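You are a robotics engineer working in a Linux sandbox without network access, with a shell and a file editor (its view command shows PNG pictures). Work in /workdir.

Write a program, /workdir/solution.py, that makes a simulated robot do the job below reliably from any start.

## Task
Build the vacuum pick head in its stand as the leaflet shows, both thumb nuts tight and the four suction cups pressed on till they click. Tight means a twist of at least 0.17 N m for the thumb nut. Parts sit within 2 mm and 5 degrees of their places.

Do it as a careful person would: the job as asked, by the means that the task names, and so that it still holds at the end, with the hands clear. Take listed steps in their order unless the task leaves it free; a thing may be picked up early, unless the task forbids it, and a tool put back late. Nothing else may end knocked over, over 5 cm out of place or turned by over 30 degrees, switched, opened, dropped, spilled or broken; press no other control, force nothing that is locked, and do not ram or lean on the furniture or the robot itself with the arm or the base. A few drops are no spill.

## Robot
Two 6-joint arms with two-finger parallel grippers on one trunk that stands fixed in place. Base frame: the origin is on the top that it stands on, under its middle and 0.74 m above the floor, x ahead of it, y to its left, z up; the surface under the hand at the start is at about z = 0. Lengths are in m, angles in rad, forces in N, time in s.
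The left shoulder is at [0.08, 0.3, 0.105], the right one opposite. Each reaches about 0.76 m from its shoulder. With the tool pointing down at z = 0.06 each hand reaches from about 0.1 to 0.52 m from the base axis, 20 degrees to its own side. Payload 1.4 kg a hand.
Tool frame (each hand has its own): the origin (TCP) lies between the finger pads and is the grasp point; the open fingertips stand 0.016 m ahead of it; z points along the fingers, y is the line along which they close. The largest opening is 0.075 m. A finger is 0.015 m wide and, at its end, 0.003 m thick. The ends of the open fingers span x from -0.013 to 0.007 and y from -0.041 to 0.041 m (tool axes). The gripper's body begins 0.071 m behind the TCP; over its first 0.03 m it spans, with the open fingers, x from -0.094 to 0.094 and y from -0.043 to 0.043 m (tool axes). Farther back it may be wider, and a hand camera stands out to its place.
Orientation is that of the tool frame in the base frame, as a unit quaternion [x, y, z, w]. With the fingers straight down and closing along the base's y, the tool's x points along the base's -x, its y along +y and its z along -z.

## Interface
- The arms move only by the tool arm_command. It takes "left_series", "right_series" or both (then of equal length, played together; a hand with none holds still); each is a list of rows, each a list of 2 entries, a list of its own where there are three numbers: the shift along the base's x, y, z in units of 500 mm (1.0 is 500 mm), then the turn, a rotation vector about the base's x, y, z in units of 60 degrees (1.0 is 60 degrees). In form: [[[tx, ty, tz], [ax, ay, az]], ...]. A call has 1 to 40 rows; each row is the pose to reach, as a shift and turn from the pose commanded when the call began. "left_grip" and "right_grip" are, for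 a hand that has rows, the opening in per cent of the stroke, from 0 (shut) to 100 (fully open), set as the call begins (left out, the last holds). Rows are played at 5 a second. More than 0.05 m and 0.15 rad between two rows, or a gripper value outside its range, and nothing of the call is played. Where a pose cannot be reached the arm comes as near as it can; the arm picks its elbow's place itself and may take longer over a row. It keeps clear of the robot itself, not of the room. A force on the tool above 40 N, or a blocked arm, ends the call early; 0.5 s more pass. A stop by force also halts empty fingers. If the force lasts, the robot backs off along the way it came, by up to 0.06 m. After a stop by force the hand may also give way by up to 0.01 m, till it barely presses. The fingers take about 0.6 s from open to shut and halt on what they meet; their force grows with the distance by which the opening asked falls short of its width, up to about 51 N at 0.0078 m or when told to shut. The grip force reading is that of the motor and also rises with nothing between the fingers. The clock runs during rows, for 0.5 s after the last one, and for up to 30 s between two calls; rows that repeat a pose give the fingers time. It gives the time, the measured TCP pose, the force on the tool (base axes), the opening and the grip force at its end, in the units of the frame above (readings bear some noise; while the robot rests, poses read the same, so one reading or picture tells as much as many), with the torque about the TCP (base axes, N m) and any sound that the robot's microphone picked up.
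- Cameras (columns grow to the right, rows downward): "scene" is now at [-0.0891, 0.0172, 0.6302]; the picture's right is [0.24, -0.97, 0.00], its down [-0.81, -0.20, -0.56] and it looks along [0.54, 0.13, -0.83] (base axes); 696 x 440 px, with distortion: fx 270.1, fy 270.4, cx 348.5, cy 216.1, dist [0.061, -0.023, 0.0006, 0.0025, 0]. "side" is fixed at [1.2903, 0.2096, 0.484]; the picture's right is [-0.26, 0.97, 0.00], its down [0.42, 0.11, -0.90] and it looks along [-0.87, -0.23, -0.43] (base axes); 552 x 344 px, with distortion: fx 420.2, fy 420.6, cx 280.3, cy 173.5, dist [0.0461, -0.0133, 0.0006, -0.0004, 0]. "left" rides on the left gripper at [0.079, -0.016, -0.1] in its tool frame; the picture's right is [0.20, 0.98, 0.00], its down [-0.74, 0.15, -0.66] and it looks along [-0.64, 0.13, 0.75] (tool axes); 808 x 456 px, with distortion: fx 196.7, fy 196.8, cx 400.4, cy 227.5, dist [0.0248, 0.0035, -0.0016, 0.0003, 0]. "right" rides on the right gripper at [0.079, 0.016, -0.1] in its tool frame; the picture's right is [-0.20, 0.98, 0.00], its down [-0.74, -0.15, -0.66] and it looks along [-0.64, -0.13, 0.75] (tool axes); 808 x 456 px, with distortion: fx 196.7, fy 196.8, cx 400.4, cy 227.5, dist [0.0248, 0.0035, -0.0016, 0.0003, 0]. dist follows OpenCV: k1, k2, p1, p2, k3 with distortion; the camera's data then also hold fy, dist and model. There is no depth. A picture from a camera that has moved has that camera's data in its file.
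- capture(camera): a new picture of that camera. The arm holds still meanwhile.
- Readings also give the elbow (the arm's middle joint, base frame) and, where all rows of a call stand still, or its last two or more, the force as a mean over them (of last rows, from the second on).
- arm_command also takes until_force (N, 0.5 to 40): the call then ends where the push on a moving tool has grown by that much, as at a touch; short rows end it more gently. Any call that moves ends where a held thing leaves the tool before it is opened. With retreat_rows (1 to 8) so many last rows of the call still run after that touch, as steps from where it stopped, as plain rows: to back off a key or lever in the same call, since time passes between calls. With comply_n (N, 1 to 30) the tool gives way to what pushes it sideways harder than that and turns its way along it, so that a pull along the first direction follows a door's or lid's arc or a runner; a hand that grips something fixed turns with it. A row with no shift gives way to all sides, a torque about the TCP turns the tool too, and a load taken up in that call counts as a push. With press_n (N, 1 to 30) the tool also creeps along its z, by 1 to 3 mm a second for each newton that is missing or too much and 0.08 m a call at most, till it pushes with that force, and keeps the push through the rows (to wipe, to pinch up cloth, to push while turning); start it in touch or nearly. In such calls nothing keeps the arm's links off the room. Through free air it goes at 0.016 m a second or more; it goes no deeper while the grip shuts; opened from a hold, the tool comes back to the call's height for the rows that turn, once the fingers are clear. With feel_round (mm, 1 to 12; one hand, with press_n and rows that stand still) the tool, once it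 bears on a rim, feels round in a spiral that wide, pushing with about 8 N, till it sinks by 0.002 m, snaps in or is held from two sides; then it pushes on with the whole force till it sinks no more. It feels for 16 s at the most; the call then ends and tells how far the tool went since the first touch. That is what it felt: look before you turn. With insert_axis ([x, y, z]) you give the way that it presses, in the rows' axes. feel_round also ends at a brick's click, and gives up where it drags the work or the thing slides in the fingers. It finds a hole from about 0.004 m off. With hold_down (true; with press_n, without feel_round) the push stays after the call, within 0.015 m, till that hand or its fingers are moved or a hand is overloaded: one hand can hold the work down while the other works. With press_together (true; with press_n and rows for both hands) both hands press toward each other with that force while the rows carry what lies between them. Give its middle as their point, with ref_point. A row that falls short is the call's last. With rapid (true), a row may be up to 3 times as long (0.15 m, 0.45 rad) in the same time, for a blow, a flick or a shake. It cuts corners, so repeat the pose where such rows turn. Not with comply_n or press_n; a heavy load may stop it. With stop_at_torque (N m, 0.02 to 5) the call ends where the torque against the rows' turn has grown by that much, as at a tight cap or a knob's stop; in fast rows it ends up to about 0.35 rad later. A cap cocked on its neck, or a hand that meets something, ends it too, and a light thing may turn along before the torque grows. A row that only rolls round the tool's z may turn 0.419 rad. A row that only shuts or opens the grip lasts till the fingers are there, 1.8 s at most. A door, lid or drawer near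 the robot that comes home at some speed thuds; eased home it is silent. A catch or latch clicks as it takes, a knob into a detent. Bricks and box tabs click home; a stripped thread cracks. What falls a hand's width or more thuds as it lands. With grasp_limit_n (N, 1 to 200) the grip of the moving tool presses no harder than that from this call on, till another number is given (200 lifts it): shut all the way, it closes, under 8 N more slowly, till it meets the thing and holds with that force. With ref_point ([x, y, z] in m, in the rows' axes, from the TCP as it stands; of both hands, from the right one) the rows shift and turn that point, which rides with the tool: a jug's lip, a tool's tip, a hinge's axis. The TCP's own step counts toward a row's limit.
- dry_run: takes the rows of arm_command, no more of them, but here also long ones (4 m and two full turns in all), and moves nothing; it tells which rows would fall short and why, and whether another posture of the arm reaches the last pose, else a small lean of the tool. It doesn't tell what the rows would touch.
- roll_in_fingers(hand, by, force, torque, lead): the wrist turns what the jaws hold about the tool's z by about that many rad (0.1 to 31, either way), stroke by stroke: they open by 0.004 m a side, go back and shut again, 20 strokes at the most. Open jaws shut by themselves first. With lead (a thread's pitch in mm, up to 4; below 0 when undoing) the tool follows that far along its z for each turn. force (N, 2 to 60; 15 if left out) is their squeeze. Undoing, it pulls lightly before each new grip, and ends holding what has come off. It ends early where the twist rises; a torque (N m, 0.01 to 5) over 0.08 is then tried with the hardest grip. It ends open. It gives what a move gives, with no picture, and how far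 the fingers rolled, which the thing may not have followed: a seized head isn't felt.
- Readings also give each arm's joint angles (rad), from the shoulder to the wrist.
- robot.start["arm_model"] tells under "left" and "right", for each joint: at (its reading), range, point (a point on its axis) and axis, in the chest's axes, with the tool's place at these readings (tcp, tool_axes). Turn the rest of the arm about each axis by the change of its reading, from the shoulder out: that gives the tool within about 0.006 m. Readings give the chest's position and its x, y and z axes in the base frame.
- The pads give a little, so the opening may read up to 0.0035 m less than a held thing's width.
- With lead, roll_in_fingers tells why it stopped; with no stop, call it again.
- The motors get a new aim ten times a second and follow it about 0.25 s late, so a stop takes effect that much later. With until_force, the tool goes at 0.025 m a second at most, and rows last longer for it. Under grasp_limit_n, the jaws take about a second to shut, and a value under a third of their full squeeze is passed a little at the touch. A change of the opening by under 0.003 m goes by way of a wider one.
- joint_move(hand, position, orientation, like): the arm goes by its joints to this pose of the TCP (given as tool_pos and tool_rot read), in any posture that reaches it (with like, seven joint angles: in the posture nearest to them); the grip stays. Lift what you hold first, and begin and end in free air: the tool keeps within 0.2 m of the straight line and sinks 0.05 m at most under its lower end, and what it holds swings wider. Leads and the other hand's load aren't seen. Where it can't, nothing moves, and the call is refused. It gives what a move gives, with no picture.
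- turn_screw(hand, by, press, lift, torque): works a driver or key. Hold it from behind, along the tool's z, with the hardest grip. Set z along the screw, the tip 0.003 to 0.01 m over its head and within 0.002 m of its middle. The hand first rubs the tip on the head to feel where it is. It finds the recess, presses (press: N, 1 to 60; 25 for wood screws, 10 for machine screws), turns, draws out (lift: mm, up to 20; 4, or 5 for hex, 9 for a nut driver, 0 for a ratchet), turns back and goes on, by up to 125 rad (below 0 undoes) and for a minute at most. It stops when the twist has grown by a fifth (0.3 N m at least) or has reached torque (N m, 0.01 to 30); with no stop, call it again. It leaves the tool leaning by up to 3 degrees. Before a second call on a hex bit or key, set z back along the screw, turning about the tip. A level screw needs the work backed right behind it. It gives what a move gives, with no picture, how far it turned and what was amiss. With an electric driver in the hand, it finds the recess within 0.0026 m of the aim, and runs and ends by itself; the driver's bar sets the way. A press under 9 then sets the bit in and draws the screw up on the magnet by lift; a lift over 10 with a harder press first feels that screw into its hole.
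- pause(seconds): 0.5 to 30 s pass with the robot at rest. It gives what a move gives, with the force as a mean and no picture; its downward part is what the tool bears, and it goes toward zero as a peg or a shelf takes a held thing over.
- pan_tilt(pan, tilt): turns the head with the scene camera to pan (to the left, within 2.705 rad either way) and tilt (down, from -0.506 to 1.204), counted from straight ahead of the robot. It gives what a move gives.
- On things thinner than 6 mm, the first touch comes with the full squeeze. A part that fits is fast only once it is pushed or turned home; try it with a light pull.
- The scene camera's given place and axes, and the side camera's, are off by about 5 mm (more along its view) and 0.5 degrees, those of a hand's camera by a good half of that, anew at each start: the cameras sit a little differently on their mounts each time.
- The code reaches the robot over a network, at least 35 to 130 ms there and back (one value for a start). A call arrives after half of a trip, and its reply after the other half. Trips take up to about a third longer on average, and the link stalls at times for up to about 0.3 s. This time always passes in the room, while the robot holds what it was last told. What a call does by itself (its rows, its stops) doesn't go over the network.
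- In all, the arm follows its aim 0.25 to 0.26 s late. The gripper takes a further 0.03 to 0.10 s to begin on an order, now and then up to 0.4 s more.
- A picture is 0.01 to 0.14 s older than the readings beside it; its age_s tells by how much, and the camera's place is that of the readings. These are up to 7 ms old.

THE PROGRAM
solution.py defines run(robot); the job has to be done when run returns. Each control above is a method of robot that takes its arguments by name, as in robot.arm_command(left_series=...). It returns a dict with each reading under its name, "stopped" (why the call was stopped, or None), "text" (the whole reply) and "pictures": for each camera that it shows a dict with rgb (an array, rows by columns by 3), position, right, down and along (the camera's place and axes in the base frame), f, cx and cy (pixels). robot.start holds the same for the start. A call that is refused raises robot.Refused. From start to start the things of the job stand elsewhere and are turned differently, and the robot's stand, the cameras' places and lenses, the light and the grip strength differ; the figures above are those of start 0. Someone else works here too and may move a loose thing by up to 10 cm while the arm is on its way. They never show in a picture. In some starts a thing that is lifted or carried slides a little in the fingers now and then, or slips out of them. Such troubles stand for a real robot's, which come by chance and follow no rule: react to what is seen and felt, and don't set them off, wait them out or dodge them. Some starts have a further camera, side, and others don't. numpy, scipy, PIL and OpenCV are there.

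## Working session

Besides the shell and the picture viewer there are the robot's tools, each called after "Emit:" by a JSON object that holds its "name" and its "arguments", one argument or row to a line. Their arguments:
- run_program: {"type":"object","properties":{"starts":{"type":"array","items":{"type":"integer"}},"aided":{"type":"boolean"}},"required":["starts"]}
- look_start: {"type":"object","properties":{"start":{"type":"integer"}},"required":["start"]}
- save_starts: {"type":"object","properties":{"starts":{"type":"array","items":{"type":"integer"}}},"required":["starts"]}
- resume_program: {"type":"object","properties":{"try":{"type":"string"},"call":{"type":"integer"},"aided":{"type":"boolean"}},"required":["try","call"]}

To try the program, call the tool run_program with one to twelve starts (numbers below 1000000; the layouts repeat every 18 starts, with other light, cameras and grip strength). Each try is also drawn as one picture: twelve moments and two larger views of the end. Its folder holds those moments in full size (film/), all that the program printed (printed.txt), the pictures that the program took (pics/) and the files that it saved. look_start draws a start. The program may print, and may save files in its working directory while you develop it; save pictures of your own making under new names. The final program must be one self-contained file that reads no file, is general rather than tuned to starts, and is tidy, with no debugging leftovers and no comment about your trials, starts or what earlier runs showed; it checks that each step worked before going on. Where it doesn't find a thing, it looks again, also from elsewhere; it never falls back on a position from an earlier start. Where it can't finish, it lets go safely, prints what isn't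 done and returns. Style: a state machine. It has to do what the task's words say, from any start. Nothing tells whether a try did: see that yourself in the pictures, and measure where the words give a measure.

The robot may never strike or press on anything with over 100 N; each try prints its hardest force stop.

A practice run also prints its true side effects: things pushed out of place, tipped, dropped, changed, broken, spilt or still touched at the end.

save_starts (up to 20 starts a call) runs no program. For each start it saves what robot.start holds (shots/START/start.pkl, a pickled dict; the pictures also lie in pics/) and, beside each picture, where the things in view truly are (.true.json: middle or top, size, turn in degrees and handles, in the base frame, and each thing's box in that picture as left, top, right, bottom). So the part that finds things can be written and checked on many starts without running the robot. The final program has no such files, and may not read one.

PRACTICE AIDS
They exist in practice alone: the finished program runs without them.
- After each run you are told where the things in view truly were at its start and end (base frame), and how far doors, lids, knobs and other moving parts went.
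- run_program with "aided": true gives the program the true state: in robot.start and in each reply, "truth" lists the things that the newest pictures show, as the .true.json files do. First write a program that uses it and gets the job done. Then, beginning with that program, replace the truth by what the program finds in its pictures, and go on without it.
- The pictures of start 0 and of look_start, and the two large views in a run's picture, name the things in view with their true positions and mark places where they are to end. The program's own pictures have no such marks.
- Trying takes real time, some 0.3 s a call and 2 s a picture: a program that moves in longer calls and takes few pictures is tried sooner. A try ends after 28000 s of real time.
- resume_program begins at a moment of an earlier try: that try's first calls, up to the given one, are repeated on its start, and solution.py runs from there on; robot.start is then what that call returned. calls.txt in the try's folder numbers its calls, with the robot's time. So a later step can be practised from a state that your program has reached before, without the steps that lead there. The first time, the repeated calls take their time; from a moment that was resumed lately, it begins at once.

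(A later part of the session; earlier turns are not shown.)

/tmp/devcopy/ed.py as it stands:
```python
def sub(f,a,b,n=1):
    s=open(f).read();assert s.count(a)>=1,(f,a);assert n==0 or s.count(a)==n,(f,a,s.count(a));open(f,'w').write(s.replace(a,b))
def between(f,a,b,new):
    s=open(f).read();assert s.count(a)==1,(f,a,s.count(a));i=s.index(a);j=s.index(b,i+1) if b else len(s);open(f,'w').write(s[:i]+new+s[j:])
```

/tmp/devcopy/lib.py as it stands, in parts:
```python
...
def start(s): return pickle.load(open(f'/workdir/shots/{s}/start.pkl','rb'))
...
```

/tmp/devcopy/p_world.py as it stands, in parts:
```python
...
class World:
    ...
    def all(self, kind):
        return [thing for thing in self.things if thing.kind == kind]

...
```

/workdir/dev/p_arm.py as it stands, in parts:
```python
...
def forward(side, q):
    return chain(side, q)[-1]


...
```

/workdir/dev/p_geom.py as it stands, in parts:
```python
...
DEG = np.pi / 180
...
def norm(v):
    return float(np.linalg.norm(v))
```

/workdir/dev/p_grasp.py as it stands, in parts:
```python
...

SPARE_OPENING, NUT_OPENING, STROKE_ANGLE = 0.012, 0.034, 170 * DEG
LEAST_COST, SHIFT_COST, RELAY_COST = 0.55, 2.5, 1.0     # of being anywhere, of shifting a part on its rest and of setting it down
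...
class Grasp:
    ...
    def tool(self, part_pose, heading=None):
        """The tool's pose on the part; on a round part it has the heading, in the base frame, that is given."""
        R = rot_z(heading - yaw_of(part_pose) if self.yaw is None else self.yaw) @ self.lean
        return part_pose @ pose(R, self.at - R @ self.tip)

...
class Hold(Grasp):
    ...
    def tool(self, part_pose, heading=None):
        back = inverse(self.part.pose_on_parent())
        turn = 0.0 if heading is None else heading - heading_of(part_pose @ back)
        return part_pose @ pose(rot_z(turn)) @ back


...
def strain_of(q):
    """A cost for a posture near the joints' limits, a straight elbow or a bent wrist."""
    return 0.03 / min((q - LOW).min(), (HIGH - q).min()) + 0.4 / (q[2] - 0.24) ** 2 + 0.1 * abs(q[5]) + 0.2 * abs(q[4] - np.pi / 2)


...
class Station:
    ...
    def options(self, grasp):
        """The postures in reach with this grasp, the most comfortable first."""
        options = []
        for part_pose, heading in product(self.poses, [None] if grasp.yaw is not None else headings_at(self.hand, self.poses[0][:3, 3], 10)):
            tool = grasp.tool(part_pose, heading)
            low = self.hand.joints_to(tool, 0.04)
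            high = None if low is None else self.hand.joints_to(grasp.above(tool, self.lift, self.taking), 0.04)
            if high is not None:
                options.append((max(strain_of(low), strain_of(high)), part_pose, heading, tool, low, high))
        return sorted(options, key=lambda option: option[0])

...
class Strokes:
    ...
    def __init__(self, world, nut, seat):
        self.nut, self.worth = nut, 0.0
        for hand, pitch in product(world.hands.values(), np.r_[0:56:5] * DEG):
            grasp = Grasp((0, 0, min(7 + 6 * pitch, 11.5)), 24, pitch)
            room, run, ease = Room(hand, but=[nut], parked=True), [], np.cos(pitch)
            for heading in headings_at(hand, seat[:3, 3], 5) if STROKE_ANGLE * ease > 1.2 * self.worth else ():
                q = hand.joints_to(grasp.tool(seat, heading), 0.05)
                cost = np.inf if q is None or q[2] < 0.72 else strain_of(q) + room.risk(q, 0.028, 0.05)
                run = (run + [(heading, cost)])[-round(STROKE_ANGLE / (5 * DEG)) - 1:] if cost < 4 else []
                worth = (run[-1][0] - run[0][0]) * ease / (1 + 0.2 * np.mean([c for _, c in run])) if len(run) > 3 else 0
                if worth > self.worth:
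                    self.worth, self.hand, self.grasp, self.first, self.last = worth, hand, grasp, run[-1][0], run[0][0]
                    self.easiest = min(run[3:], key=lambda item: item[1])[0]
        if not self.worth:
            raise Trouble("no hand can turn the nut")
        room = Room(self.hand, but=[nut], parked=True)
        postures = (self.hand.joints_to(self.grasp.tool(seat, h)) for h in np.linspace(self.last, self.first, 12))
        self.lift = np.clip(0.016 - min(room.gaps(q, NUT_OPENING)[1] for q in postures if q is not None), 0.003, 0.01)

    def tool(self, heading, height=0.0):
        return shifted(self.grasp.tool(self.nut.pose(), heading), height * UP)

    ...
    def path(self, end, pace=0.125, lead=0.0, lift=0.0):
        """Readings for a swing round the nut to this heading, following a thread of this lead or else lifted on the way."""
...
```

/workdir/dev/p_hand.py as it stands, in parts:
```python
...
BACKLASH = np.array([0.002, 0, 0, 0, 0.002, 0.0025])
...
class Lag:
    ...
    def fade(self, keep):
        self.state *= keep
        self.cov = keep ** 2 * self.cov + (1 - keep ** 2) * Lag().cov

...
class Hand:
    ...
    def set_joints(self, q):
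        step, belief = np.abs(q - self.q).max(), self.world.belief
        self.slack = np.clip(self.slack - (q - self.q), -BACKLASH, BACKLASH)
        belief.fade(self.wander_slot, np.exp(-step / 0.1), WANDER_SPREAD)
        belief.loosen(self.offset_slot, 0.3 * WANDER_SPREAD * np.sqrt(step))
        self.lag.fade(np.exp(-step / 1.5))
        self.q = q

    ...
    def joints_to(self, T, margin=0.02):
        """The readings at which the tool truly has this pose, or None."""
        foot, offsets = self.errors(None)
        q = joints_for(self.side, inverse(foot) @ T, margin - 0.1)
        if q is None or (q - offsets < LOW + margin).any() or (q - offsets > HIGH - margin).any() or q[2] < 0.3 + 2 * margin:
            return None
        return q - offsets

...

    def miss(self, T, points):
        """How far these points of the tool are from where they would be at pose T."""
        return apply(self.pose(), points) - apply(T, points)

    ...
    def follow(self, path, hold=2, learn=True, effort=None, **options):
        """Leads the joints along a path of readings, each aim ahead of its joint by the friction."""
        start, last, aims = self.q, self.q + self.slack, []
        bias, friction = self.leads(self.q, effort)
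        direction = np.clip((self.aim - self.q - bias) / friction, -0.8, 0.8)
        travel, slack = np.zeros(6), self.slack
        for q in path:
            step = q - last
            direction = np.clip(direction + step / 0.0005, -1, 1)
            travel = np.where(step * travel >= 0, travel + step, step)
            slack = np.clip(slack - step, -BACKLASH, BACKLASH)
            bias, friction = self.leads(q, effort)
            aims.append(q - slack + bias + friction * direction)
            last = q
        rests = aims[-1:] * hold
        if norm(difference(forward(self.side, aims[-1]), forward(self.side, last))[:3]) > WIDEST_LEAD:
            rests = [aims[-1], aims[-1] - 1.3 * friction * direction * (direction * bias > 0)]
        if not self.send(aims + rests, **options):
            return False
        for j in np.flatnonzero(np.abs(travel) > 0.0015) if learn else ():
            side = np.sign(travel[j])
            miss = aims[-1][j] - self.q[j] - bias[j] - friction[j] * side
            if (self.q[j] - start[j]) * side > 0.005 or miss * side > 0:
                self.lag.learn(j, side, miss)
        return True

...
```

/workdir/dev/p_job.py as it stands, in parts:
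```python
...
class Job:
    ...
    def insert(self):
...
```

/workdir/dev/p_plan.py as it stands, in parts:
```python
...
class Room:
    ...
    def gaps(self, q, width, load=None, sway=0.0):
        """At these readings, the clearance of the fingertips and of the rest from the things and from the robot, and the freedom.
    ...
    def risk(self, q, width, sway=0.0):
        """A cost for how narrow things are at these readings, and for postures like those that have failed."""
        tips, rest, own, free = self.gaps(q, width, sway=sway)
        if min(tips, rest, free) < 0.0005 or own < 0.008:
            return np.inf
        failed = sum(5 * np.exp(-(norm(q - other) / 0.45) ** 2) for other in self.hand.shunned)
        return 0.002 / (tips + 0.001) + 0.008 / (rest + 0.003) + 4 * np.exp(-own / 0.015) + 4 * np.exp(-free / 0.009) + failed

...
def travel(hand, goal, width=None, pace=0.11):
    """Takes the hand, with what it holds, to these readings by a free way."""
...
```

```bash
cd /workdir/dev; cat p_fit.py p_arm.py; cat mock.py; cat st.sh sl.sh t_tight.py t_ins.py
```

```text
# ---------------------------------------------------------------- fitting shapes to pictures

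class Outline:
    """The visible edge points of some shapes in a view, and how they move with the unknowns.

    poses_of(x) gives the pose of every shape in the camera's frame. Only the shapes
    listed in `used` give points; all of them can hide points."""

    def __init__(self, view, shapes, poses_of, x, used, groups):
        self.view, self.poses_of = view, poses_of
        poses = poses_of(x)
        back = [inverse(T) for T in poses]
        own, ahead, owner = [np.zeros((0, 3))], [np.zeros((0, 3))], [np.zeros(0, int)]
        for k in used:
            points, tangents, facing = shapes[k].outline(back[k][:3, 3])
            keep = facing & view.shows(apply(poses[k], points))
            own.append(points[keep])
            ahead.append(points[keep] + tangents[keep] * shapes[k].spacing)
            owner.append(np.full(keep.sum(), k))
        self.own, self.owner = np.vstack(own), np.concatenate(owner)
        seen = self.in_camera(poses)
        step = view.project(self.in_camera(poses, np.vstack(ahead))) - view.project(seen)
        length = np.linalg.norm(step, axis=1)
        keep = length > 0.15
        group = np.asarray(groups)[self.owner]
        for k, shape in enumerate(shapes):
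            grow = np.where(group == groups[k], -0.5 * MM, 1.2 * MM)
            for amount in np.unique(grow):
                some = keep & (grow == amount)
                keep[some] = ~shape.hides(back[k][:3, 3], apply(back[k], seen[some]), amount)
        self.own, self.owner = self.own[keep], self.owner[keep]
        self.normals = step[keep][:, ::-1] * (1, -1) / length[keep, None]
        self.share = np.minimum(length[keep] / 3, 1)

    def in_camera(self, poses, points=None):
        T = np.asarray(poses)[self.owner]
        return np.einsum("nij,nj->ni", T[:, :3, :3], self.own if points is None else points) + T[:, :3, 3]

    def pixels(self, x):
        return self.view.project(self.in_camera(self.poses_of(x)))

    def slopes(self, x, basis):
        """Pixel shift of each point per unit of each column of the basis."""
        at = self.pixels(x)
        return np.stack([(self.pixels(x + 1e-4 * b) - at) * 1e4 for b in basis.T], -1)


def search_outline(outline, x, basis, rng):
    """Coarse search for the mix of the basis' columns that lays the outline on the picture's edges."""
    view = outline.view
    some = rng.choice(len(outline.own), 260, p=outline.share / outline.share.sum())
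    at, slopes = outline.pixels(x)[some], outline.slopes(x, basis)[some]
    layer = (np.arctan2(outline.normals[some, 1], outline.normals[some, 0]) * 8 / np.pi).round().astype(np.int32) % 8
    _, spread, modes = np.linalg.svd(slopes.reshape(-1, slopes.shape[2]) / np.sqrt(len(some)), full_matrices=False)
    modes, spread = modes[spread > 0.3], spread[spread > 0.3]
    if not len(modes):
        return np.zeros(basis.shape[1])
    at, slopes = (at / 2 + 0.25).astype(np.float32), (slopes @ modes.T / 2).astype(np.float32)
    best = np.zeros((1, len(modes)))
    stages = [(5.0, np.inf, 5000), (3.0, 4.0, 2500), (3.0, 2.0, 2000), (1.5, 1.5, 2000), (1.5, 0.7, 1500)]
    if spread[0] < 5:
        stages = [(3.0, np.inf, 1500)] + stages[3:]
    for blur, pixels, count in stages:
        jitter = rng.standard_normal((count, len(modes))) * np.minimum(1.2, pixels / spread)
        tries = np.vstack([best, best[rng.integers(len(best), size=count)] + jitter])
        maps = view.edge_maps(blur)
        u, v = (np.clip(at[:, k] + tries.astype(np.float32) @ slopes[:, k].T, 0, maps.shape[2 - k] - 1).astype(np.int32) for k in (0, 1))
        score = maps.take((layer * maps.shape[1] + v) * maps.shape[2] + u).mean(1)
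        score = score / max(score.max(), 1e-6) - 0.006 * (tries ** 2).sum(1)
        best = tries[np.argsort(-score)[:40 if blur > 2 else 15]]
    return best[0] @ modes


class Fit:
    """Fits unknowns x, with a prior mean and covariance, so that shapes lie on a view's edges.

    `active` lists the unknowns that the poses depend on; the others follow by their correlation."""

    def __init__(self, view, shapes, poses_of, mean, cov, used=None, groups=None, active=None, seed=0):
        used = range(len(shapes)) if used is None else used
        groups = [0] * len(shapes) if groups is None else groups
        active = np.arange(len(mean)) if active is None else active
        size, axes = np.linalg.eigh(cov[np.ix_(active, active)])
        full = cov[:, active] @ axes[:, size > 1e-10] / np.sqrt(size[size > 1e-10])
        self.x, self.cov, self.surprise = np.array(mean, float), cov, 0.0
        self.owner, self.share, self.found = np.zeros(0, int), np.zeros(0), np.zeros(0, bool)
        outline = Outline(view, shapes, poses_of, self.x, used, groups)
        if len(outline.own) < 6:
            return
        slopes = outline.slopes(self.x, full)
        _, spread, modes = np.linalg.svd(slopes.reshape(-1, full.shape[1]), full_matrices=False)
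        basis = full @ modes[spread > 0.05].T
        if not basis.shape[1]:
            basis = full @ modes[:1].T
        mix = search_outline(outline, self.x, basis, np.random.default_rng(seed))
        information = np.eye(len(mix))
        for reach in (4.0, 2.5, 1.5):
            self.x = mean + basis @ mix
            outline = Outline(view, shapes, poses_of, self.x, used, groups)
            if len(outline.own) < 6:
                return
            self.pixels = outline.pixels(self.x)
            offsets, strengths = view.edges_across(self.pixels, outline.normals, reach + 0.5)
            clear = strengths ** 2 / (strengths ** 2 + 30) * np.sqrt(strengths / (strengths.max(1, keepdims=True) + 1e-6))
            slopes = np.einsum("nk,nkj->nj", outline.normals, outline.slopes(self.x, basis))
            start, rows = mix.copy(), np.arange(len(offsets))
            for width in reach * np.array([1, 0.85, 0.7, 0.6, 0.6]):
                gaps = offsets - (slopes @ (mix - start))[:, None]
                weights = clear * np.maximum(1 - (gaps / (1.5 * width)) ** 2, 0) ** 2
                pick = weights.argmax(1)
                self.gaps, self.weights = gaps[rows, pick], weights[rows, pick] * outline.share / 0.7 ** 2
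                information = np.eye(len(mix)) + (slopes.T * self.weights) @ slopes
                mix = mix + np.linalg.solve(information, slopes.T @ (self.weights * self.gaps) - mix)
        self.x = mean + basis @ mix
        self.cov = cov - basis @ (np.eye(len(mix)) - np.linalg.inv(information)) @ basis.T
        self.surprise = norm(mix)
        self.outline, self.owner, self.share = outline, outline.owner, outline.share
        self.found = (np.abs(self.gaps) < 1.0) & (strengths[rows, pick] > 3.5)

    def support(self, shapes=None):
        """The share of these shapes' visible outline that lies on edges, and how many points that is."""
        some = np.ones(len(self.owner), bool) if shapes is None else np.isin(self.owner, shapes)
        found = self.share[some & self.found].sum()
        return found / max(self.share[some].sum(), 1e-6), found



# ---------------------------------------------------------------- the arms' geometry

SIDE = {"left": -1, "right": 1}
LOW = np.array([-2.583, -1.536, 0.035, -1.536, 0.035, -2.059])
HIGH = np.array([3.019, 2.059, 3.054, 1.536, 3.107, 2.059])
UPPER_ARM, FOREARM, WRIST = 0.264, np.array([0.245, 0, 0.06]), 0.074
TCP_FROM_WRIST = np.array([0.044, 0, 0.1663])
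FLANGE_AXES = np.array([[0, 0, 1.0], [0, 1, 0], [-1, 0, 0]])
STROKE = 0.075


def base_of(side):
    return np.array([0.06, -0.3 * SIDE[side], 0.0])


def chain(side, q):
    """Shoulder, elbow, wrist joint, wrist centre and the tool's pose at these joint angles."""
    s = SIDE[side]
    R = rot_z(s * q[0])
    shoulder = base_of(side) + R @ (0.02, 0, 0.105)
    R = R @ rot_y(q[1])
    elbow = shoulder + R[:, 2] * UPPER_ARM
    R = R @ rot_y(q[2] - np.pi / 2)
    wrist = elbow + R @ FOREARM
    R = R @ rot_y(q[3])
    centre = wrist + R[:, 0] * WRIST
    R = R @ rot_z(-s * (q[4] - np.pi / 2)) @ rot_x(s * q[5]) @ FLANGE_AXES
    return shoulder, elbow, wrist, centre, pose(R, centre + R @ TCP_FROM_WRIST)


def forward(side, q):
    return chain(side, q)[-1]


def joints_for(side, T, margin=0.0):
    """Joint angles that give this tool pose and keep so far from their limits, or None."""
    s = SIDE[side]
    centre = T[:3, 3] - T[:3, :3] @ TCP_FROM_WRIST - base_of(side) - (0, 0, 0.105)
    yaw = np.arctan2(centre[1], centre[0])
    M = rot_z(-yaw) @ T[:3, :3] @ FLANGE_AXES.T
    dip = np.arctan2(-M[2, 0], M[0, 0])
    out, up = np.hypot(centre[0], centre[1]) - 0.02 - WRIST * np.cos(dip), centre[2] + WRIST * np.sin(dip)
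    fore = norm(FOREARM)
    cosine = (out ** 2 + up ** 2 - UPPER_ARM ** 2 - fore ** 2) / (2 * UPPER_ARM * fore)
    if abs(cosine) > 0.999:
        return None
    bend = np.arccos(cosine)
    q1 = np.arctan2(out, up) - np.arctan2(fore * np.sin(bend), UPPER_ARM + fore * np.cos(bend))
    q2 = bend + np.arctan2(FOREARM[2], FOREARM[0])
    q = np.array([s * yaw, q1, q2, wrap(dip - q1 - q2 + np.pi / 2), np.pi / 2 - s * np.arcsin(np.clip(M[1, 0], -1, 1)),
                  s * np.arctan2(-M[1, 2], M[1, 1])])
    return q if (q > LOW + margin).all() and (q < HIGH - margin).all() and bend > 3 * margin else None


def jacobian(side, q):
    T = forward(side, q)
    return np.column_stack([difference(forward(side, q + 1e-5 * e), T) * 1e5 for e in np.eye(6)])


def own_torques(side, q):
    """Roughly what the joints bear of the arm's own weight."""
    *joints, centre, T = chain(side, q)
    out = rot_z(SIDE[side] * q[0])[:, 0]
    masses = [(joints[1], 1.1), (joints[2], 0.95), (centre, 0.4), (apply(T, (-0.04, 0, -0.1)), 0.75)]
    return np.r_[0, [-9.81 * sum(m * (p - joint) @ out for p, m in masses[k:]) for k, joint in enumerate(joints)], 0, 0]


def tool_axes(yaw, pitch):
    """Fingers that close level and lean from straight down by the pitch, in the direction of the yaw."""
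    return rot_z(yaw) @ rot_y(-pitch) @ np.diag([-1.0, 1, -1])


def heading_of(tool):
    return np.arctan2(-tool[0, 1], tool[1, 1])


def camera_mount(side):
    s = SIDE[side]
    u, _, vt = np.linalg.svd([[-0.2029 * s, -0.7386, -0.6429], [0.9792, -0.153 * s, -0.1333 * s], [0, -0.6566, 0.7542]])
    return pose(u @ vt, (0.0788, 0.0163 * s, -0.1002))


# Balls (x, y, z, radius in millimetres) that fill a finger, with y from its pad, and the rest of the gripper.
FINGER_BALLS = MM * np.array([
    (5.5, 1, 14.5, 1.5), (-2, 1, 14.5, 1.5), (4.5, 2, 6, 2.5), (-2, 2, 6, 2), (-9, 2, 6, 2), (4, 3, -4, 3), (-7, 3, -4, 3),
    (-18, 3, -4, 3), (3.5, 4, -15, 4.5), (-11, 4, -15, 4.5), (-26, 4, -15, 4.5), (1, 7, -28, 8), (-17, 7, -28, 8),
    (-35, 5, -27, 7), (-46, 6, -40, 8), (-3, 11, -46, 13), (-26, 10, -46, 13), (-62, 8, -54, 11), (-84, 8, -59, 12)])
BODY_BALLS = MM * np.array(
    [(x, y, -76, 19) for x in (-80, -56, -31, -6) for y in (-30, 0, 30)] + [(-46, 0, z, 36) for z in (-112, -140, -168)]
    + [(-84, 0, -98, 17), (5, 3, -112, 9), (25, 7, -110, 9), (45, 10, -108, 9), (63, 13, -106, 9), (84, 17, -106, 16)])
FINGERTIP_BALLS = 22        # so many of the gripper's balls are those of the fingers' ends


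def gripper_balls(side, width):
    fingers = FINGER_BALLS + (0, width / 2, 0, 0)
    return np.vstack([np.hstack([fingers, fingers * (1, -1, 1, 1)]).reshape(-1, 4), BODY_BALLS * (1, SIDE[side], 1, 1)])


def balls_along(a, b, radius, count):
    return np.c_[np.linspace(a, b, count), np.full(count, radius)]


def moved_balls(T, balls):
    return np.c_[apply(T, balls[:, :3]), balls[:, 3]]


def arm_balls(side, q, width):
    """Balls that fill the foot and upper arm, the forearm, and the gripper."""
    shoulder, elbow, wrist, centre, T = chain(side, q)
    foot = balls_along(base_of(side) + 0.02 * UP, base_of(side) + 0.09 * UP, 0.045, 3)
    upper = np.vstack([foot, balls_along(shoulder, elbow, 0.04, 7)])
    fore = np.vstack([balls_along(elbow, wrist, 0.045, 7), balls_along(wrist, centre, 0.038, 3)])
    return upper, fore, moved_balls(T, gripper_balls(side, width))


MAST_BALLS = np.vstack([balls_along((0, 0, 0), (0, 0, 0.02), 0.05, 2), balls_along((0, 0, 0.03), (-0.16, 0, 0.55), 0.028, 16)])


def gap_between(balls, others):
    return (cdist(balls[:, :3], others[:, :3]) - balls[:, 3:] - others[:, 3]).min()



def rods(*specs):
    """Balls that fill rods, each given by its two ends and its radius in millimetres."""
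    return MM * np.vstack([balls_along(a, b, radius, int(norm(np.subtract(a, b)) / 15) + 2) for a, b, radius in specs])


# The shapes by which the robot keeps its gripper from the arms' feet and from the mast.
GUARDED_GRIPPER = rods(*[((3, 16 * s, 11), (2.5, 43 * s, -67), 20.5) for s in (-1, 1)], ((-5, -21.5, 15), (-5, 21.5, 15), 16.5),
                       *[((-18, 20 * s, -6), (-68, 43 * s, -70), 22) for s in (-1, 1)], ((-92, 40, -64), (-76, -37, -44), 19.5),
                       ((-108, -20, -126), (91, 19, -110), 25), ((-32, 32, -69), (-37, -9, -195), 31.5))
GUARDED_BODY = rods(*[((61, y - 71, 41), (61, y + 71, 41), 29.5) for y in (-300, 300)], ((0, 0, 29), (0, 0, 30), 39.5),
                    *[((60, y, 91), (60, y, 134), 49) for y in (-300, 300)], ((34, 0, 0), (-163, 0, 500), 12))


def freedom(side, q):
    """How far the arm is from the postures that the robot refuses: near its body, or with the wrist over the arm's foot."""
    _, elbow, wrist, centre, T = chain(side, q)
    arm = np.vstack([moved_balls(T, GUARDED_GRIPPER * (1, SIDE[side], 1, 1)), balls_along(elbow, wrist, 0.04, 10)])
    return min(gap_between(arm, GUARDED_BODY), (centre - base_of(side)) @ rot_z(SIDE[side] * q[0])[:, 0] - 0.04)
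# a kinematic stand-in for the robot: finds Python errors and planning failures without the simulator
exec(open('/workdir/dev/lib.py').read());exec(open('/workdir/dev/fake.py').read())
import traceback
VERB='-v' in sys.argv
_p=print
def print(*a,**k):
    if VERB or not str(a[0]).startswith((' ','seated','nut at','carry','strokes')): _p(*a,**k)
    elif a[0]=='carry': _p(f'{a[1][:2]}{a[2][0]}{a[3]:.1f}p{a[5]}'+(f'{a[4]}'.replace('.','').replace('  ',' ')+'*'*(not a[7]) +(f'SHIFT(was {a[9]})' if a[8]=='Shift' else '') if a[1] in('bar','plate') else 'RELAY'*(a[8]=='Relay')),end=' ')
    elif a[0]=='strokes': _p(f'T{a[1][0]}p{a[2]}:{a[3]-a[4]}^{JOB.strokes.lift*1000:.0f}',end=' ')
ROWS=[0,0]
def send(self,aims,width=None,**o):
    ROWS[0]+=len(aims)+3
    w=self.world;w.reply={'text':'snap','stopped':None};w.heard='snap'*(STATE[0]=='press')
    if width is not None: self.width=width if width>0 else (JOB.carry.grasp.width if STATE[0]=='take' else JOB.carry.pinch.width if STATE[0]=='shift' else .023)
    self.aim=aims[-1];return True
def follow(self,path,hold=2,learn=True,effort=None,width=None,**o):
    self.send(list(path)+[path[-1]]*hold,width)
    if STATE[0] in('insert','press') and effort is not None:
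        old=self.q;self.q=path[-1];d=JOB.heights().min()
        if d<0: self.q=self.joints_to(shifted(self.pose(),-d*UP),0)
    elif 'stop_at_torque' in o and JOB.clearance()<1e-5: return False
    elif effort is None or STATE[0]=='shift': self.q=path[-1]
    return True
def look(self,*a,**k): ROWS[1]+=1;return True
Job.recover=lambda s:None;Hand.send=send;Hand.follow=follow;World.look=look;Hand.take_command=lambda s:None
for s in [int(a) for a in sys.argv[1:] if a!='-v']:
    w=fake_world(s);w.robot.Refused=KeyError;JOB=Job.__new__(Job);r=FakeRobot();r.start=start(s);Job.__init__(JOB,r);JOB.world=w;t=time.time();ROWS[:]=0,0
    for h in w.hands.values(): h.q=PARKED[h.side].copy();h.aim=h.q
    STATE=['choose'];_p(s,end=': ')
    try:
        while STATE[0]: last=STATE[0];STATE[0]=JOB.step(STATE[0])
    except Exception: traceback.print_exc()
    _p('END',last,f'cpu{time.time()-t:.0f} move{ROWS[0]/5:.0f} looks{ROWS[1]}',flush=True)
#!/bin/bash
# st.sh RUN FROMCALL NLINES [width]
grep -v "miss\[" /workdir/runs/$1*/trace.txt | sed 's/dq\[[^]]*\] //; s/ x\[[^]]*\]//; s/ cpu.*//; s/; the commanded pose.*//; s/approached as far as the arm can//; s/{.grasp_limit_n.: \([0-9]*\)}/g\1/; s/ real[0-9]*//' | awk -v n=$2 -v m=$3 '$0 ~ "#"n" " && !s {s=NR} s && NR<s+m' | cut -c1-${4:-150}
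#!/bin/bash
# sl.sh RUN sed-range [width]
sed -n "$2" /workdir/runs/$1*/trace.txt | grep -v "miss\[" | sed 's/dq\[[^]]*\] //; s/ x\[[^]]*\]//; s/ cpu.*//; s/; the commanded pose.*//; s/{.grasp_limit_n.: \([0-9]*\)}/g\1/; s/ real[0-9]*//; s/lag\[[^]]*\] //; s/jump\[[^]]*\]\[[^]]*\]//; s/{.stop_at_torque[^}]*}//; s/ up\[[^]]*\]//' | cut -c1-${3:-140}
import re,sys,glob,pickle,numpy as np
for d in sorted(glob.glob(f'/workdir/runs/{sys.argv[1]}*')):
    try: L=pickle.load(open(d+'/log.pkl','rb'));TR=open(d+'/trace.txt').read()
    except: continue
    T=[l for l in TR.split('\n') if l.startswith(('   stroke','nut at'))]
    ang=[int(l.split()[2]) for l in T if l.endswith(' 42')]
    out=[];k=0;last=-9
    for n,name,a,r in L:
        if a.get('stop_at_torque')==0.26:
            side='left' if 'left_series' in a else 'right'
            m=re.search(r'torque grew[^;\n]*',r['text'])
            if n-last>7: out.append('|')
            last=n
            out.append(f"{ang[k] if k<len(ang) else '?'}{'S' if m else ''}:{r[side+'_moment'][2]:.2f}");k+=1
            if m: txt=m.group(0)
    print(d[-3:],' '.join(out),[l[7:] for l in T if l.startswith('nut at')])
print(txt)
import re,sys,glob
for d in sorted(glob.glob(f'/workdir/runs/{sys.argv[1]}*')):
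    try: L=open(d+'/trace.txt').read().split('\n')
    except: continue
    out=[];kind='';n=0;ins=False
    for l in L:
        if l.startswith('carry'): kind=l.split()[1][:2]+'p'+re.search(r'\] (-?\d+)',l).group(1)
        if l.startswith('=== '):
            if ins: out.append(f'{kind}:{n}')
            ins=l.startswith('=== insert');n=1
        if l.startswith('  spot'): n+=1
    print(d[-3:],' '.join(out))
```

```bash
cd /workdir/dev; cat ed.py; python3 t_tight.py 027; python3 t_ins.py 027; cat p_geom.py | head -40; cat p_view.py
```

```text
def sub(f,a,b,n=1):
    s=open(f).read();assert s.count(a)>=1,(f,a);assert n==0 or s.count(a)==n,(f,a,s.count(a));open(f,'w').write(s.replace(a,b))
def between(f,a,b,new):
    s=open(f).read();assert s.count(a)==1,(f,a,s.count(a));i=s.index(a);j=s.index(b,i+1) if b else len(s);open(f,'w').write(s[:i]+new+s[j:])
198 | 39:0.09 40:0.22 18S:-0.10 18S:0.03 | 59:0.22 42S:-0.13 6S:-0.02 ['0.67', '0.43', '0.37']
199 | 40:0.17 39:0.13 39:0.17 40:0.12 36S:-0.05 6S:-0.01 | 59:0.18 37S:-0.04 20S:0.02 ['0.87', '0.49', '0.54']
200  ['0.63']
205 | 60:0.08 60:0.11 60:0.11 29S:-0.16 3S:-0.14 | 59:0.20 26S:0.03 3S:-0.08 ['0.82', '-0.02', '0.51']
206 | 60:0.11 60:0.13 59:0.18 8S:-0.03 1S:-0.17 | 59:0.18 59:0.26 4S:-0.13 5S:-0.12 ['0.84', '0.02', '0.78']
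207 | 59:0.12 59:0.08 59:0.10 60:0.05 59:0.09 59:0.29 21S:-0.15 2S:-0.19 | 59:0.21 52S:-0.17 2S:-0.16 ['0.84', '0.1', '0.86']
208  ['0.7']
209 | 59:0.15 60:0.10 59:0.13 30S:-0.11 59:0.28 3S:0.08 3S:-0.10 | 40S:-0.08 2S:-0.20 ['0.65', '0.09', '0.62']
210 | 60:0.12 60:0.08 47S:-0.02 22S:0.04 | 58:0.32 3S:-0.18 3S:-0.14 ['0.64', '0.15', '0.46']
212 | 60:0.08 29S:-0.05 2S:-0.10 | 59:0.17 59:0.20 58:0.32 1S:-0.19 2S:-0.20 ['0.75', '0.32', '-0.03']
214 | 60:0.14 60:0.10 38S:-0.07 2S:-0.15 | 59:0.24 58:0.32 11S:-0.08 11S:-0.17 ['0.75', '0.39', '0.14']
torque grew by the amount asked
198 bap62:1 stp45:1 stp40:1 stp40:1 stp30:1 plp50:1 nup25:1 nup45:3 cup45:1 cup45:1 cup40:1 cup35:1
199 bap59:1 stp45:1 stp45:1 stp35:1 stp40:1 plp53:1 nup20:1 nup45:1 cup45:1 cup40:1 cup40:1 cup35:1
200 bap50:1 stp20:4 stp20:1 stp15:1 stp15:1 plp53:1 nup10:1 nup-20:1
205 bap25:1 stp10:1 stp20:1 stp25:1 stp30:1 plp35:1 nup-20:1 nup-15:1 cup30:1 cup10:1 cup10:1 cup10:1
206 bap35:4 stp20:1 stp20:1 stp20:1 stp25:1 plp25:1 nup0:1 nup15:1 cup10:1 cup10:1 cup10:1 cup10:1
207 bap10:1 stp25:1 stp25:1 stp20:3 stp15:1 plp10:1 nup10:1 nup-25:1 cup25:1 cup20:1 cup15:1 cup10:1
208 bap62:1 stp45:1 stp45:1 stp45:1 stp35:1 plp56:1 nup30:4 nup50:9 nup50:5
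209 bap59:1 stp40:1 stp35:1 stp30:1 stp15:1 plp50:1 nup10:1 nup40:2 cup35:5 cup30:1 cup25:2 cup20:1
210 bap35:1 stp25:1 stp35:1 stp35:1 stp25:1 plp25:1 nup10:1 nup15:1 cup20:1 cup20:1 cup15:1 cup15:1
212 bap10:1 stp30:1 stp25:1 stp20:1 stp15:1 plp5:1 nup-20:2 nup45:2 cup25:1 cup20:1 cup15:1 cup10:1
214 bap65:1 stp35:1 stp35:1 stp35:1 stp30:1 plp40:1 nup10:1 nup40:1 cup35:1 cup30:1 cup25:1 cup25:1
from contextlib import suppress
from functools import lru_cache
from itertools import product

import cv2
import numpy as np
from scipy.spatial import ConvexHull
from scipy.spatial.distance import cdist
from scipy.spatial.transform import Rotation

MM = 0.001
DEG = np.pi / 180
UP = np.array([0.0, 0.0, 1.0])


# ---------------------------------------------------------------- poses

def rot_x(a):
    c, s = np.cos(a), np.sin(a)
    return np.array([[1, 0, 0], [0, c, -s], [0, s, c]])


def rot_y(a):
    c, s = np.cos(a), np.sin(a)
    return np.array([[c, 0, s], [0, 1, 0], [-s, 0, c]])


def rot_z(a):
    c, s = np.cos(a), np.sin(a)
    return np.array([[c, -s, 0], [s, c, 0], [0, 0, 1]])


def rot_of(vector):
    return cv2.Rodrigues(np.array(vector, float))[0]


def vector_of(R):
    return Rotation.from_matrix(R).as_rotvec()


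# ---------------------------------------------------------------- pictures

DIRECTIONS = np.array([d / norm(d) for d in np.mgrid[-1:2, -1:2, -1:2].reshape(3, -1).T if d.any()])


class View:
    """One picture with its camera."""

    def __init__(self, picture):
        self.rgb = np.ascontiguousarray(np.asarray(picture["rgb"])[:, :, :3]).astype(np.float32)
        self.height, self.width = self.rgb.shape[:2]
        self.focal = np.array([picture["f"], picture.get("fy", picture["f"])], float)
        self.centre = np.array([picture["cx"], picture["cy"]], float)
        self.dist = np.array(picture.get("dist", np.zeros(5)), float)
        axes = np.column_stack([picture["right"], picture["down"], picture["along"]])
        u, _, vt = np.linalg.svd(axes)
        self.told = pose(u @ vt, picture["position"])
        self.clear = np.full((self.height, self.width), np.inf, np.float32)     # how deep the view is free at each pixel
        soft = cv2.GaussianBlur(self.rgb, (0, 0), 0.6)
        grey = soft.mean(2, keepdims=True)
        self.colours = np.ascontiguousarray((grey + 1.5 * (soft - grey)) / np.sqrt(3), np.float32)
        self.maps = {}

    def project(self, points):
        """Pixels of points in the camera's frame."""
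        depth = np.maximum(points[..., 2], 1e-3)
        x, y = np.clip(points[..., 0] / depth, -3, 3), np.clip(points[..., 1] / depth, -3, 3)
        k1, k2, p1, p2, k3 = self.dist
        r2 = x * x + y * y
        rim = np.minimum(r2, 1.2 * ((self.width / 2) ** 2 + (self.height / 2) ** 2) / self.focal[0] ** 2)
        radial = 1 + rim * (k1 + rim * (k2 + rim * k3))
        u = x * radial + 2 * p1 * x * y + p2 * (r2 + 2 * x * x)
        v = y * radial + p1 * (r2 + 2 * y * y) + 2 * p2 * x * y
        return np.stack([u, v], -1) * self.focal + self.centre

    def rays(self, pixels):
        """Lines of sight in the camera's frame, one metre deep."""
        K = np.array([[self.focal[0], 0, self.centre[0]], [0, self.focal[1], self.centre[1]], [0, 0, 1]])
        flat = cv2.undistortPoints(np.array(pixels, float).reshape(-1, 1, 2), K, self.dist).reshape(-1, 2)
        return np.c_[flat, np.ones(len(flat))]

    def shows(self, points, border=4):
        uv = self.project(points)
        inside = (points[:, 2] > 0.02) & (uv > border).all(1) & (uv < (self.width - border, self.height - border)).all(1)
        at = np.where(inside[:, None], uv, 0).round().astype(int)
        return inside & (points[:, 2] < self.clear[at[:, 1], at[:, 0]])

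    def hide(self, points, depth=0.0):
        """Makes the view blind, from this depth on, over the hull of these points (camera frame)."""
        cv2.fillConvexPoly(self.clear, cv2.convexHull(self.project(points).round().astype(np.int32)), float(depth))

    def hide_balls(self, balls):
        """Makes the view blind behind these balls (camera frame)."""
        for ball in sorted(balls[balls[:, 2] > balls[:, 3] + 0.02], key=lambda ball: ball[3] - ball[2]):
            self.hide(ball[:3] + ball[3] * DIRECTIONS, ball[2] - ball[3])

    def sample(self, image, pixels):
        pixels = np.asarray(pixels, np.float32)
        return cv2.remap(image, pixels[..., 0], pixels[..., 1], cv2.INTER_LINEAR, borderMode=cv2.BORDER_REPLICATE)

    def edges_across(self, pixels, normals, reach):
        """Offsets and strengths of the four clearest edges along each normal."""
        steps = np.arange(-np.ceil(reach) - 1.5, np.ceil(reach) + 1.6, 0.5)
        line = pixels[:, None] + steps[None, :, None] * normals[:, None]
        along = normals[:, None, ::-1] * (1, -1)
        profile = sum(self.sample(self.colours, line + t * along) for t in (-1, 0, 1)) / 3
        slope = np.linalg.norm(profile[:, 2:] - profile[:, :-2], axis=2)
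        slope[:, 1:-1] = (slope[:, :-2] + 2 * slope[:, 1:-1] + slope[:, 2:]) / 4
        left, middle, right = slope[:, :-2], slope[:, 1:-1], slope[:, 2:]
        strength = np.where((middle > left) & (middle >= right), middle, 0)
        offset = steps[2:-2] + 0.25 * (left - right) / np.minimum(left - 2 * middle + right, -1e-6)
        best = np.argsort(-strength, axis=1)[:, :4]
        return np.take_along_axis(offset, best, 1), np.take_along_axis(strength, best, 1)

    def edge_maps(self, blur):
        """For each of eight directions, how clear an edge with that normal lies near each pixel; at half size."""
        if not self.maps:
            gx, gy = (cv2.Sobel(self.colours, cv2.CV_32F, *order, scale=1 / 8) for order in ((1, 0), (0, 1)))
            xx, xy, yy = (np.einsum("ijk,ijk->ij", a, b) for a, b in ((gx, gx), (gx, gy), (gy, gy)))
            size, length = np.sqrt(xx + yy), np.hypot(xx - yy, 2 * xy) + 1e-6
            clear = size * size / (size * size + 30) * size / (cv2.dilate(size, np.ones((5, 5))) + 1e-3)
            cosine, sine, self.maps[0] = (xx - yy) / length, 2 * xy / length, []
            for angle in np.arange(8, dtype=np.float32) * np.float32(np.pi / 4):
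                match = np.maximum(cosine * np.cos(angle) + sine * np.sin(angle), 0)
                self.maps[0].append(cv2.resize(clear * match * match * match, None, fx=0.5, fy=0.5, interpolation=cv2.INTER_AREA))
        if blur not in self.maps:
            self.maps[blur] = np.stack([cv2.GaussianBlur(layer, (0, 0), blur / 2 - 0.1) for layer in self.maps[0]])
        return self.maps[blur]
```

```bash
cd /workdir/dev; mkdir -p old/v26b; cp p_*.py old/v26b/; cat > /tmp/e1.py <<'EOF'
import sys; sys.path.insert(0,'/workdir/dev')
from ed import *
# --- hand
sub('p_hand.py','''        self.lag.fade(np.exp(-step / 1.5))
''','''        self.lag.fade(np.exp(-step / 6 - norm((forward(self.side, q) - forward(self.side, self.q))[:3, 3]) / 0.6))
''')
sub('p_hand.py','''        start, last, aims = self.q, self.q + self.slack, []
''','''        last, aims = self.q + self.slack, []
''')
sub('p_hand.py','''            if (self.q[j] - start[j]) * side > 0.005 or miss * side > 0:''','''            if (self.q[j] - last[j] + travel[j]) * side > 0.005 + BACKLASH[j] or miss * side > 0:''')
sub('p_hand.py','''    def miss(self, T, points):''','''    def distrust(self, q):
        """A cost for postures like those in which the present step has failed."""
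        return sum(5 * np.exp(-(norm(q - other) / 0.45) ** 2) for other in self.shunned)

    def miss(self, T, points):''')
# --- plan
sub('p_plan.py','''"""A cost for how narrow things are at these readings, and for postures like those that have failed."""''','''"""A cost for how narrow things are at these readings."""''')
sub('p_plan.py','''        failed = sum(5 * np.exp(-(norm(q - other) / 0.45) ** 2) for other in self.hand.shunned)
''','')
sub('p_plan.py','''4 * np.exp(-free / 0.009) + failed''','''4 * np.exp(-free / 0.009)''')
# --- grasp
sub('p_grasp.py','''options.append((max(strain_of(low), strain_of(high)), part_pose, heading, tool, low, high))''',
'''options.append((max(strain_of(low), strain_of(high)) + self.hand.distrust(high), part_pose, heading, tool, low, high))''')
sub('p_grasp.py','''                run = (run + [(heading, cost)])[-round(STROKE_ANGLE / (5 * DEG)) - 1:] if cost < 4 else []
''','''                run = (run + [(heading, cost + hand.distrust(q))])[-round(STROKE_ANGLE / (5 * DEG)) - 1:] if cost < 4 else []
''')
between('p_grasp.py','''        postures = (self.hand.joints_to(self.grasp.tool(seat, h))''','''    def tool(self, heading, height=0.0):''','''        postures = [self.hand.joints_to(self.grasp.tool(seat, heading)) for heading in np.linspace(self.last, self.first, 12)]
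        narrow, wide = (np.min([room.gaps(q, width) for q in postures if q is not None], axis=0) for width in NUT_OPENINGS)
        self.opening = NUT_OPENINGS[int((wide > np.minimum(narrow - 0.001, 0.007))[:2].all())]
        self.lift = np.clip(0.016 - narrow[1], 0.003, 0.01)

''')
sub('p_grasp.py','SPARE_OPENING, NUT_OPENING, STROKE_ANGLE = 0.012, 0.034, 170 * DEG','SPARE_OPENING, NUT_OPENINGS, STROKE_ANGLE = 0.012, (0.034, 0.041), 170 * DEG')
EOF
python3 /tmp/e1.py; grep -n "NUT_OPENING\b" p_*.py; grep -n "risk(" p_*.py
```

```text
p_job.py:443:        travel(hand, hand.joints_to(strokes.tool(strokes.easiest, 0.022)), NUT_OPENING)
p_job.py:454:            hand.grip(NUT_OPENING, 200, 1)
p_job.py:456:        hand.follow([hand.q + hand.slack] * 2 + strokes.path(heading, lift=strokes.lift), hold=1, width=NUT_OPENING, grasp_limit_n=200)
p_job.py:537:        hand.grip(max(hand.width, NUT_OPENING if self.part.kind in ROUND else 0.05))
p_grasp.py:108:            cost, risk = cost + 2 * np.exp(-body / 0.012), self.room.risk(low, opening)
p_grasp.py:110:                best = min(best, (cost + max(risk, self.room.risk(high, opening)), part_pose, heading), key=lambda b: b[0])
p_grasp.py:186:                cost = np.inf if q is None or q[2] < 0.72 else strain_of(q) + room.risk(q, 0.028, 0.05)
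p_job.py:127:            postures = [q for q in postures if q is not None and room.risk(q, STROKE) < 2]
p_job.py:131:        travel(hand, min(postures, key=lambda q: strain_of(q) + room.risk(q, STROKE), default=None))
p_job.py:215:        clear = high is not None and Room(hand).risk(high, opening) < 1.5
p_job.py:317:            travel(hand, min(postures, key=lambda q: strain_of(q) + room.risk(q, hand.width)))
p_plan.py:48:    def risk(self, q, width, sway=0.0):
```

```bash
cd /workdir/dev; grep -n "=== " /workdir/runs/027_start208/trace.txt | sed -n '40,100p' | cut -c1-90; grep -n "^[a-z_]*: " /workdir/runs/027_start*/trace.txt | cut -c14-170
```

```text
385:=== choose #187 t335 real847
387:=== approach #187 t335 real852
407:=== take #197 t350 real886
415:=== bring #201 t356 real904
426:=== insert #208 t376 real957
466:=== release #227 t406 real1024
475:=== choose #232 t413 real1039
477:=== approach #232 t413 real1050
489:=== take #238 t426 real1070
497:=== bring #242 t431 real1081
505:=== insert #246 t440 real1095
597:=== release #288 t479 real1194
606:=== choose #293 t485 real1207
607:=== reach_nut #293 t485 real1207
616:=== screw #297 t491 real1220
707:=== leave_nut #356 t720 real1592
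715:=== choose #360 t726 real1604
717:=== approach #360 t726 real1617
731:=== take #367 t747 real1639
739:=== bring #371 t752 real1652
747:=== insert #375 t763 real1668
957:=== recover #471 t865 real1989
961:=== bring #473 t868 real1994
969:=== insert #477 t875 real2011
1089:=== release #532 t942 real2224
1098:=== choose #537 t947 real2250
1099:=== reach_nut #537 t947 real2250
1108:=== screw #541 t953 real2262
1256:=== recover #636 t1168 real2848
1257:=== withdraw #637 t1169 real2851
1261:=== survey #640 t1173 real2860
1264:=== choose #642 t1182 real2872
1265:=== reach_nut #642 t1182 real2872
1276:=== screw #648 t1200 real2896
1538:=== recover #816 t1510 real3784
1539:=== withdraw #816 t1510 real3784
1543:=== survey #819 t1514 real3787
1546:=== choose #822 t1524 real3799
1547:=== reach_nut #822 t1524 real3799
1549:=== recover #822 t1524 real3799
1550:=== survey #822 t1524 real3799
1552:=== choose #823 t1524 real3805
1553:=== reach_nut #823 t1524 real3805
1555:=== recover #823 t1524 real3806
1556:=== survey #823 t1524 real3806
1558:=== choose #824 t1524 real3811
1559:=== reach_nut #824 t1524 real3811
1561:=== recover #824 t1524 real3812
1562:=== survey #824 t1524 real3812
1564:=== choose #825 t1524 real3817
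1565:=== reach_nut #825 t1524 real3817
1567:=== recover #825 t1524 real3818
1568:=== survey #825 t1524 real3818
1570:=== choose #826 t1524 real3824
1571:=== reach_nut #826 t1524 real3824
1573:=== recover #826 t1524 real3825
1574:=== survey #826 t1524 real3825
1576:=== choose #827 t1524 real3831
1577:=== reach_nut #827 t1524 real3831
1579:=== recover #827 t1524 real3831
1580:=== survey #827 t1524 real3831
/027_start200/trace.txt:732:release: the nut isn't where it was thought to be
/027_start200/trace.txt:747:approach: the nut isn't where it was thought to be
/027_start200/trace.txt:761:approach: the nut isn't where it was thought to be
/027_start200/trace.txt:775:approach: the nut isn't where it was thought to be
/027_start200/trace.txt:789:approach: the nut isn't where it was thought to be
/027_start200/trace.txt:803:approach: the nut isn't where it was thought to be
/027_start200/trace.txt:817:approach: the nut isn't where it was thought to be
/027_start200/trace.txt:831:approach: the nut isn't where it was thought to be
/027_start200/trace.txt:845:approach: the nut isn't where it was thought to be
/027_start200/trace.txt:860:approach: the nut isn't where it was thought to be
/027_start208/trace.txt:956:insert: the nut doesn't go into its seat
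/027_start208/trace.txt:1255:screw: stopped in row 3 (left hand): the held thing left the tool; the commanded pose is now the measured one
/027_start208/trace.txt:1537:screw: the fingers don't hold the part as they should
/027_start208/trace.txt:1548:reach_nut: no hand can turn the nut
/027_start208/trace.txt:1554:reach_nut: no hand can turn the nut
/027_start208/trace.txt:1560:reach_nut: no hand can turn the nut
/027_start208/trace.txt:1566:reach_nut: no hand can turn the nut
/027_start208/trace.txt:1572:reach_nut: no hand can turn the nut
/027_start208/trace.txt:1578:reach_nut: no hand can turn the nut
/027_start208/trace.txt:1584:reach_nut: no hand can turn the nut
/027_start208/trace.txt:1590:reach_nut: no hand can turn the nut
/027_start209/trace.txt:710:screw: the fingers don't hold the part as they should
/027_start212/trace.txt:243:bring: the stem isn't where it was thought to be
```

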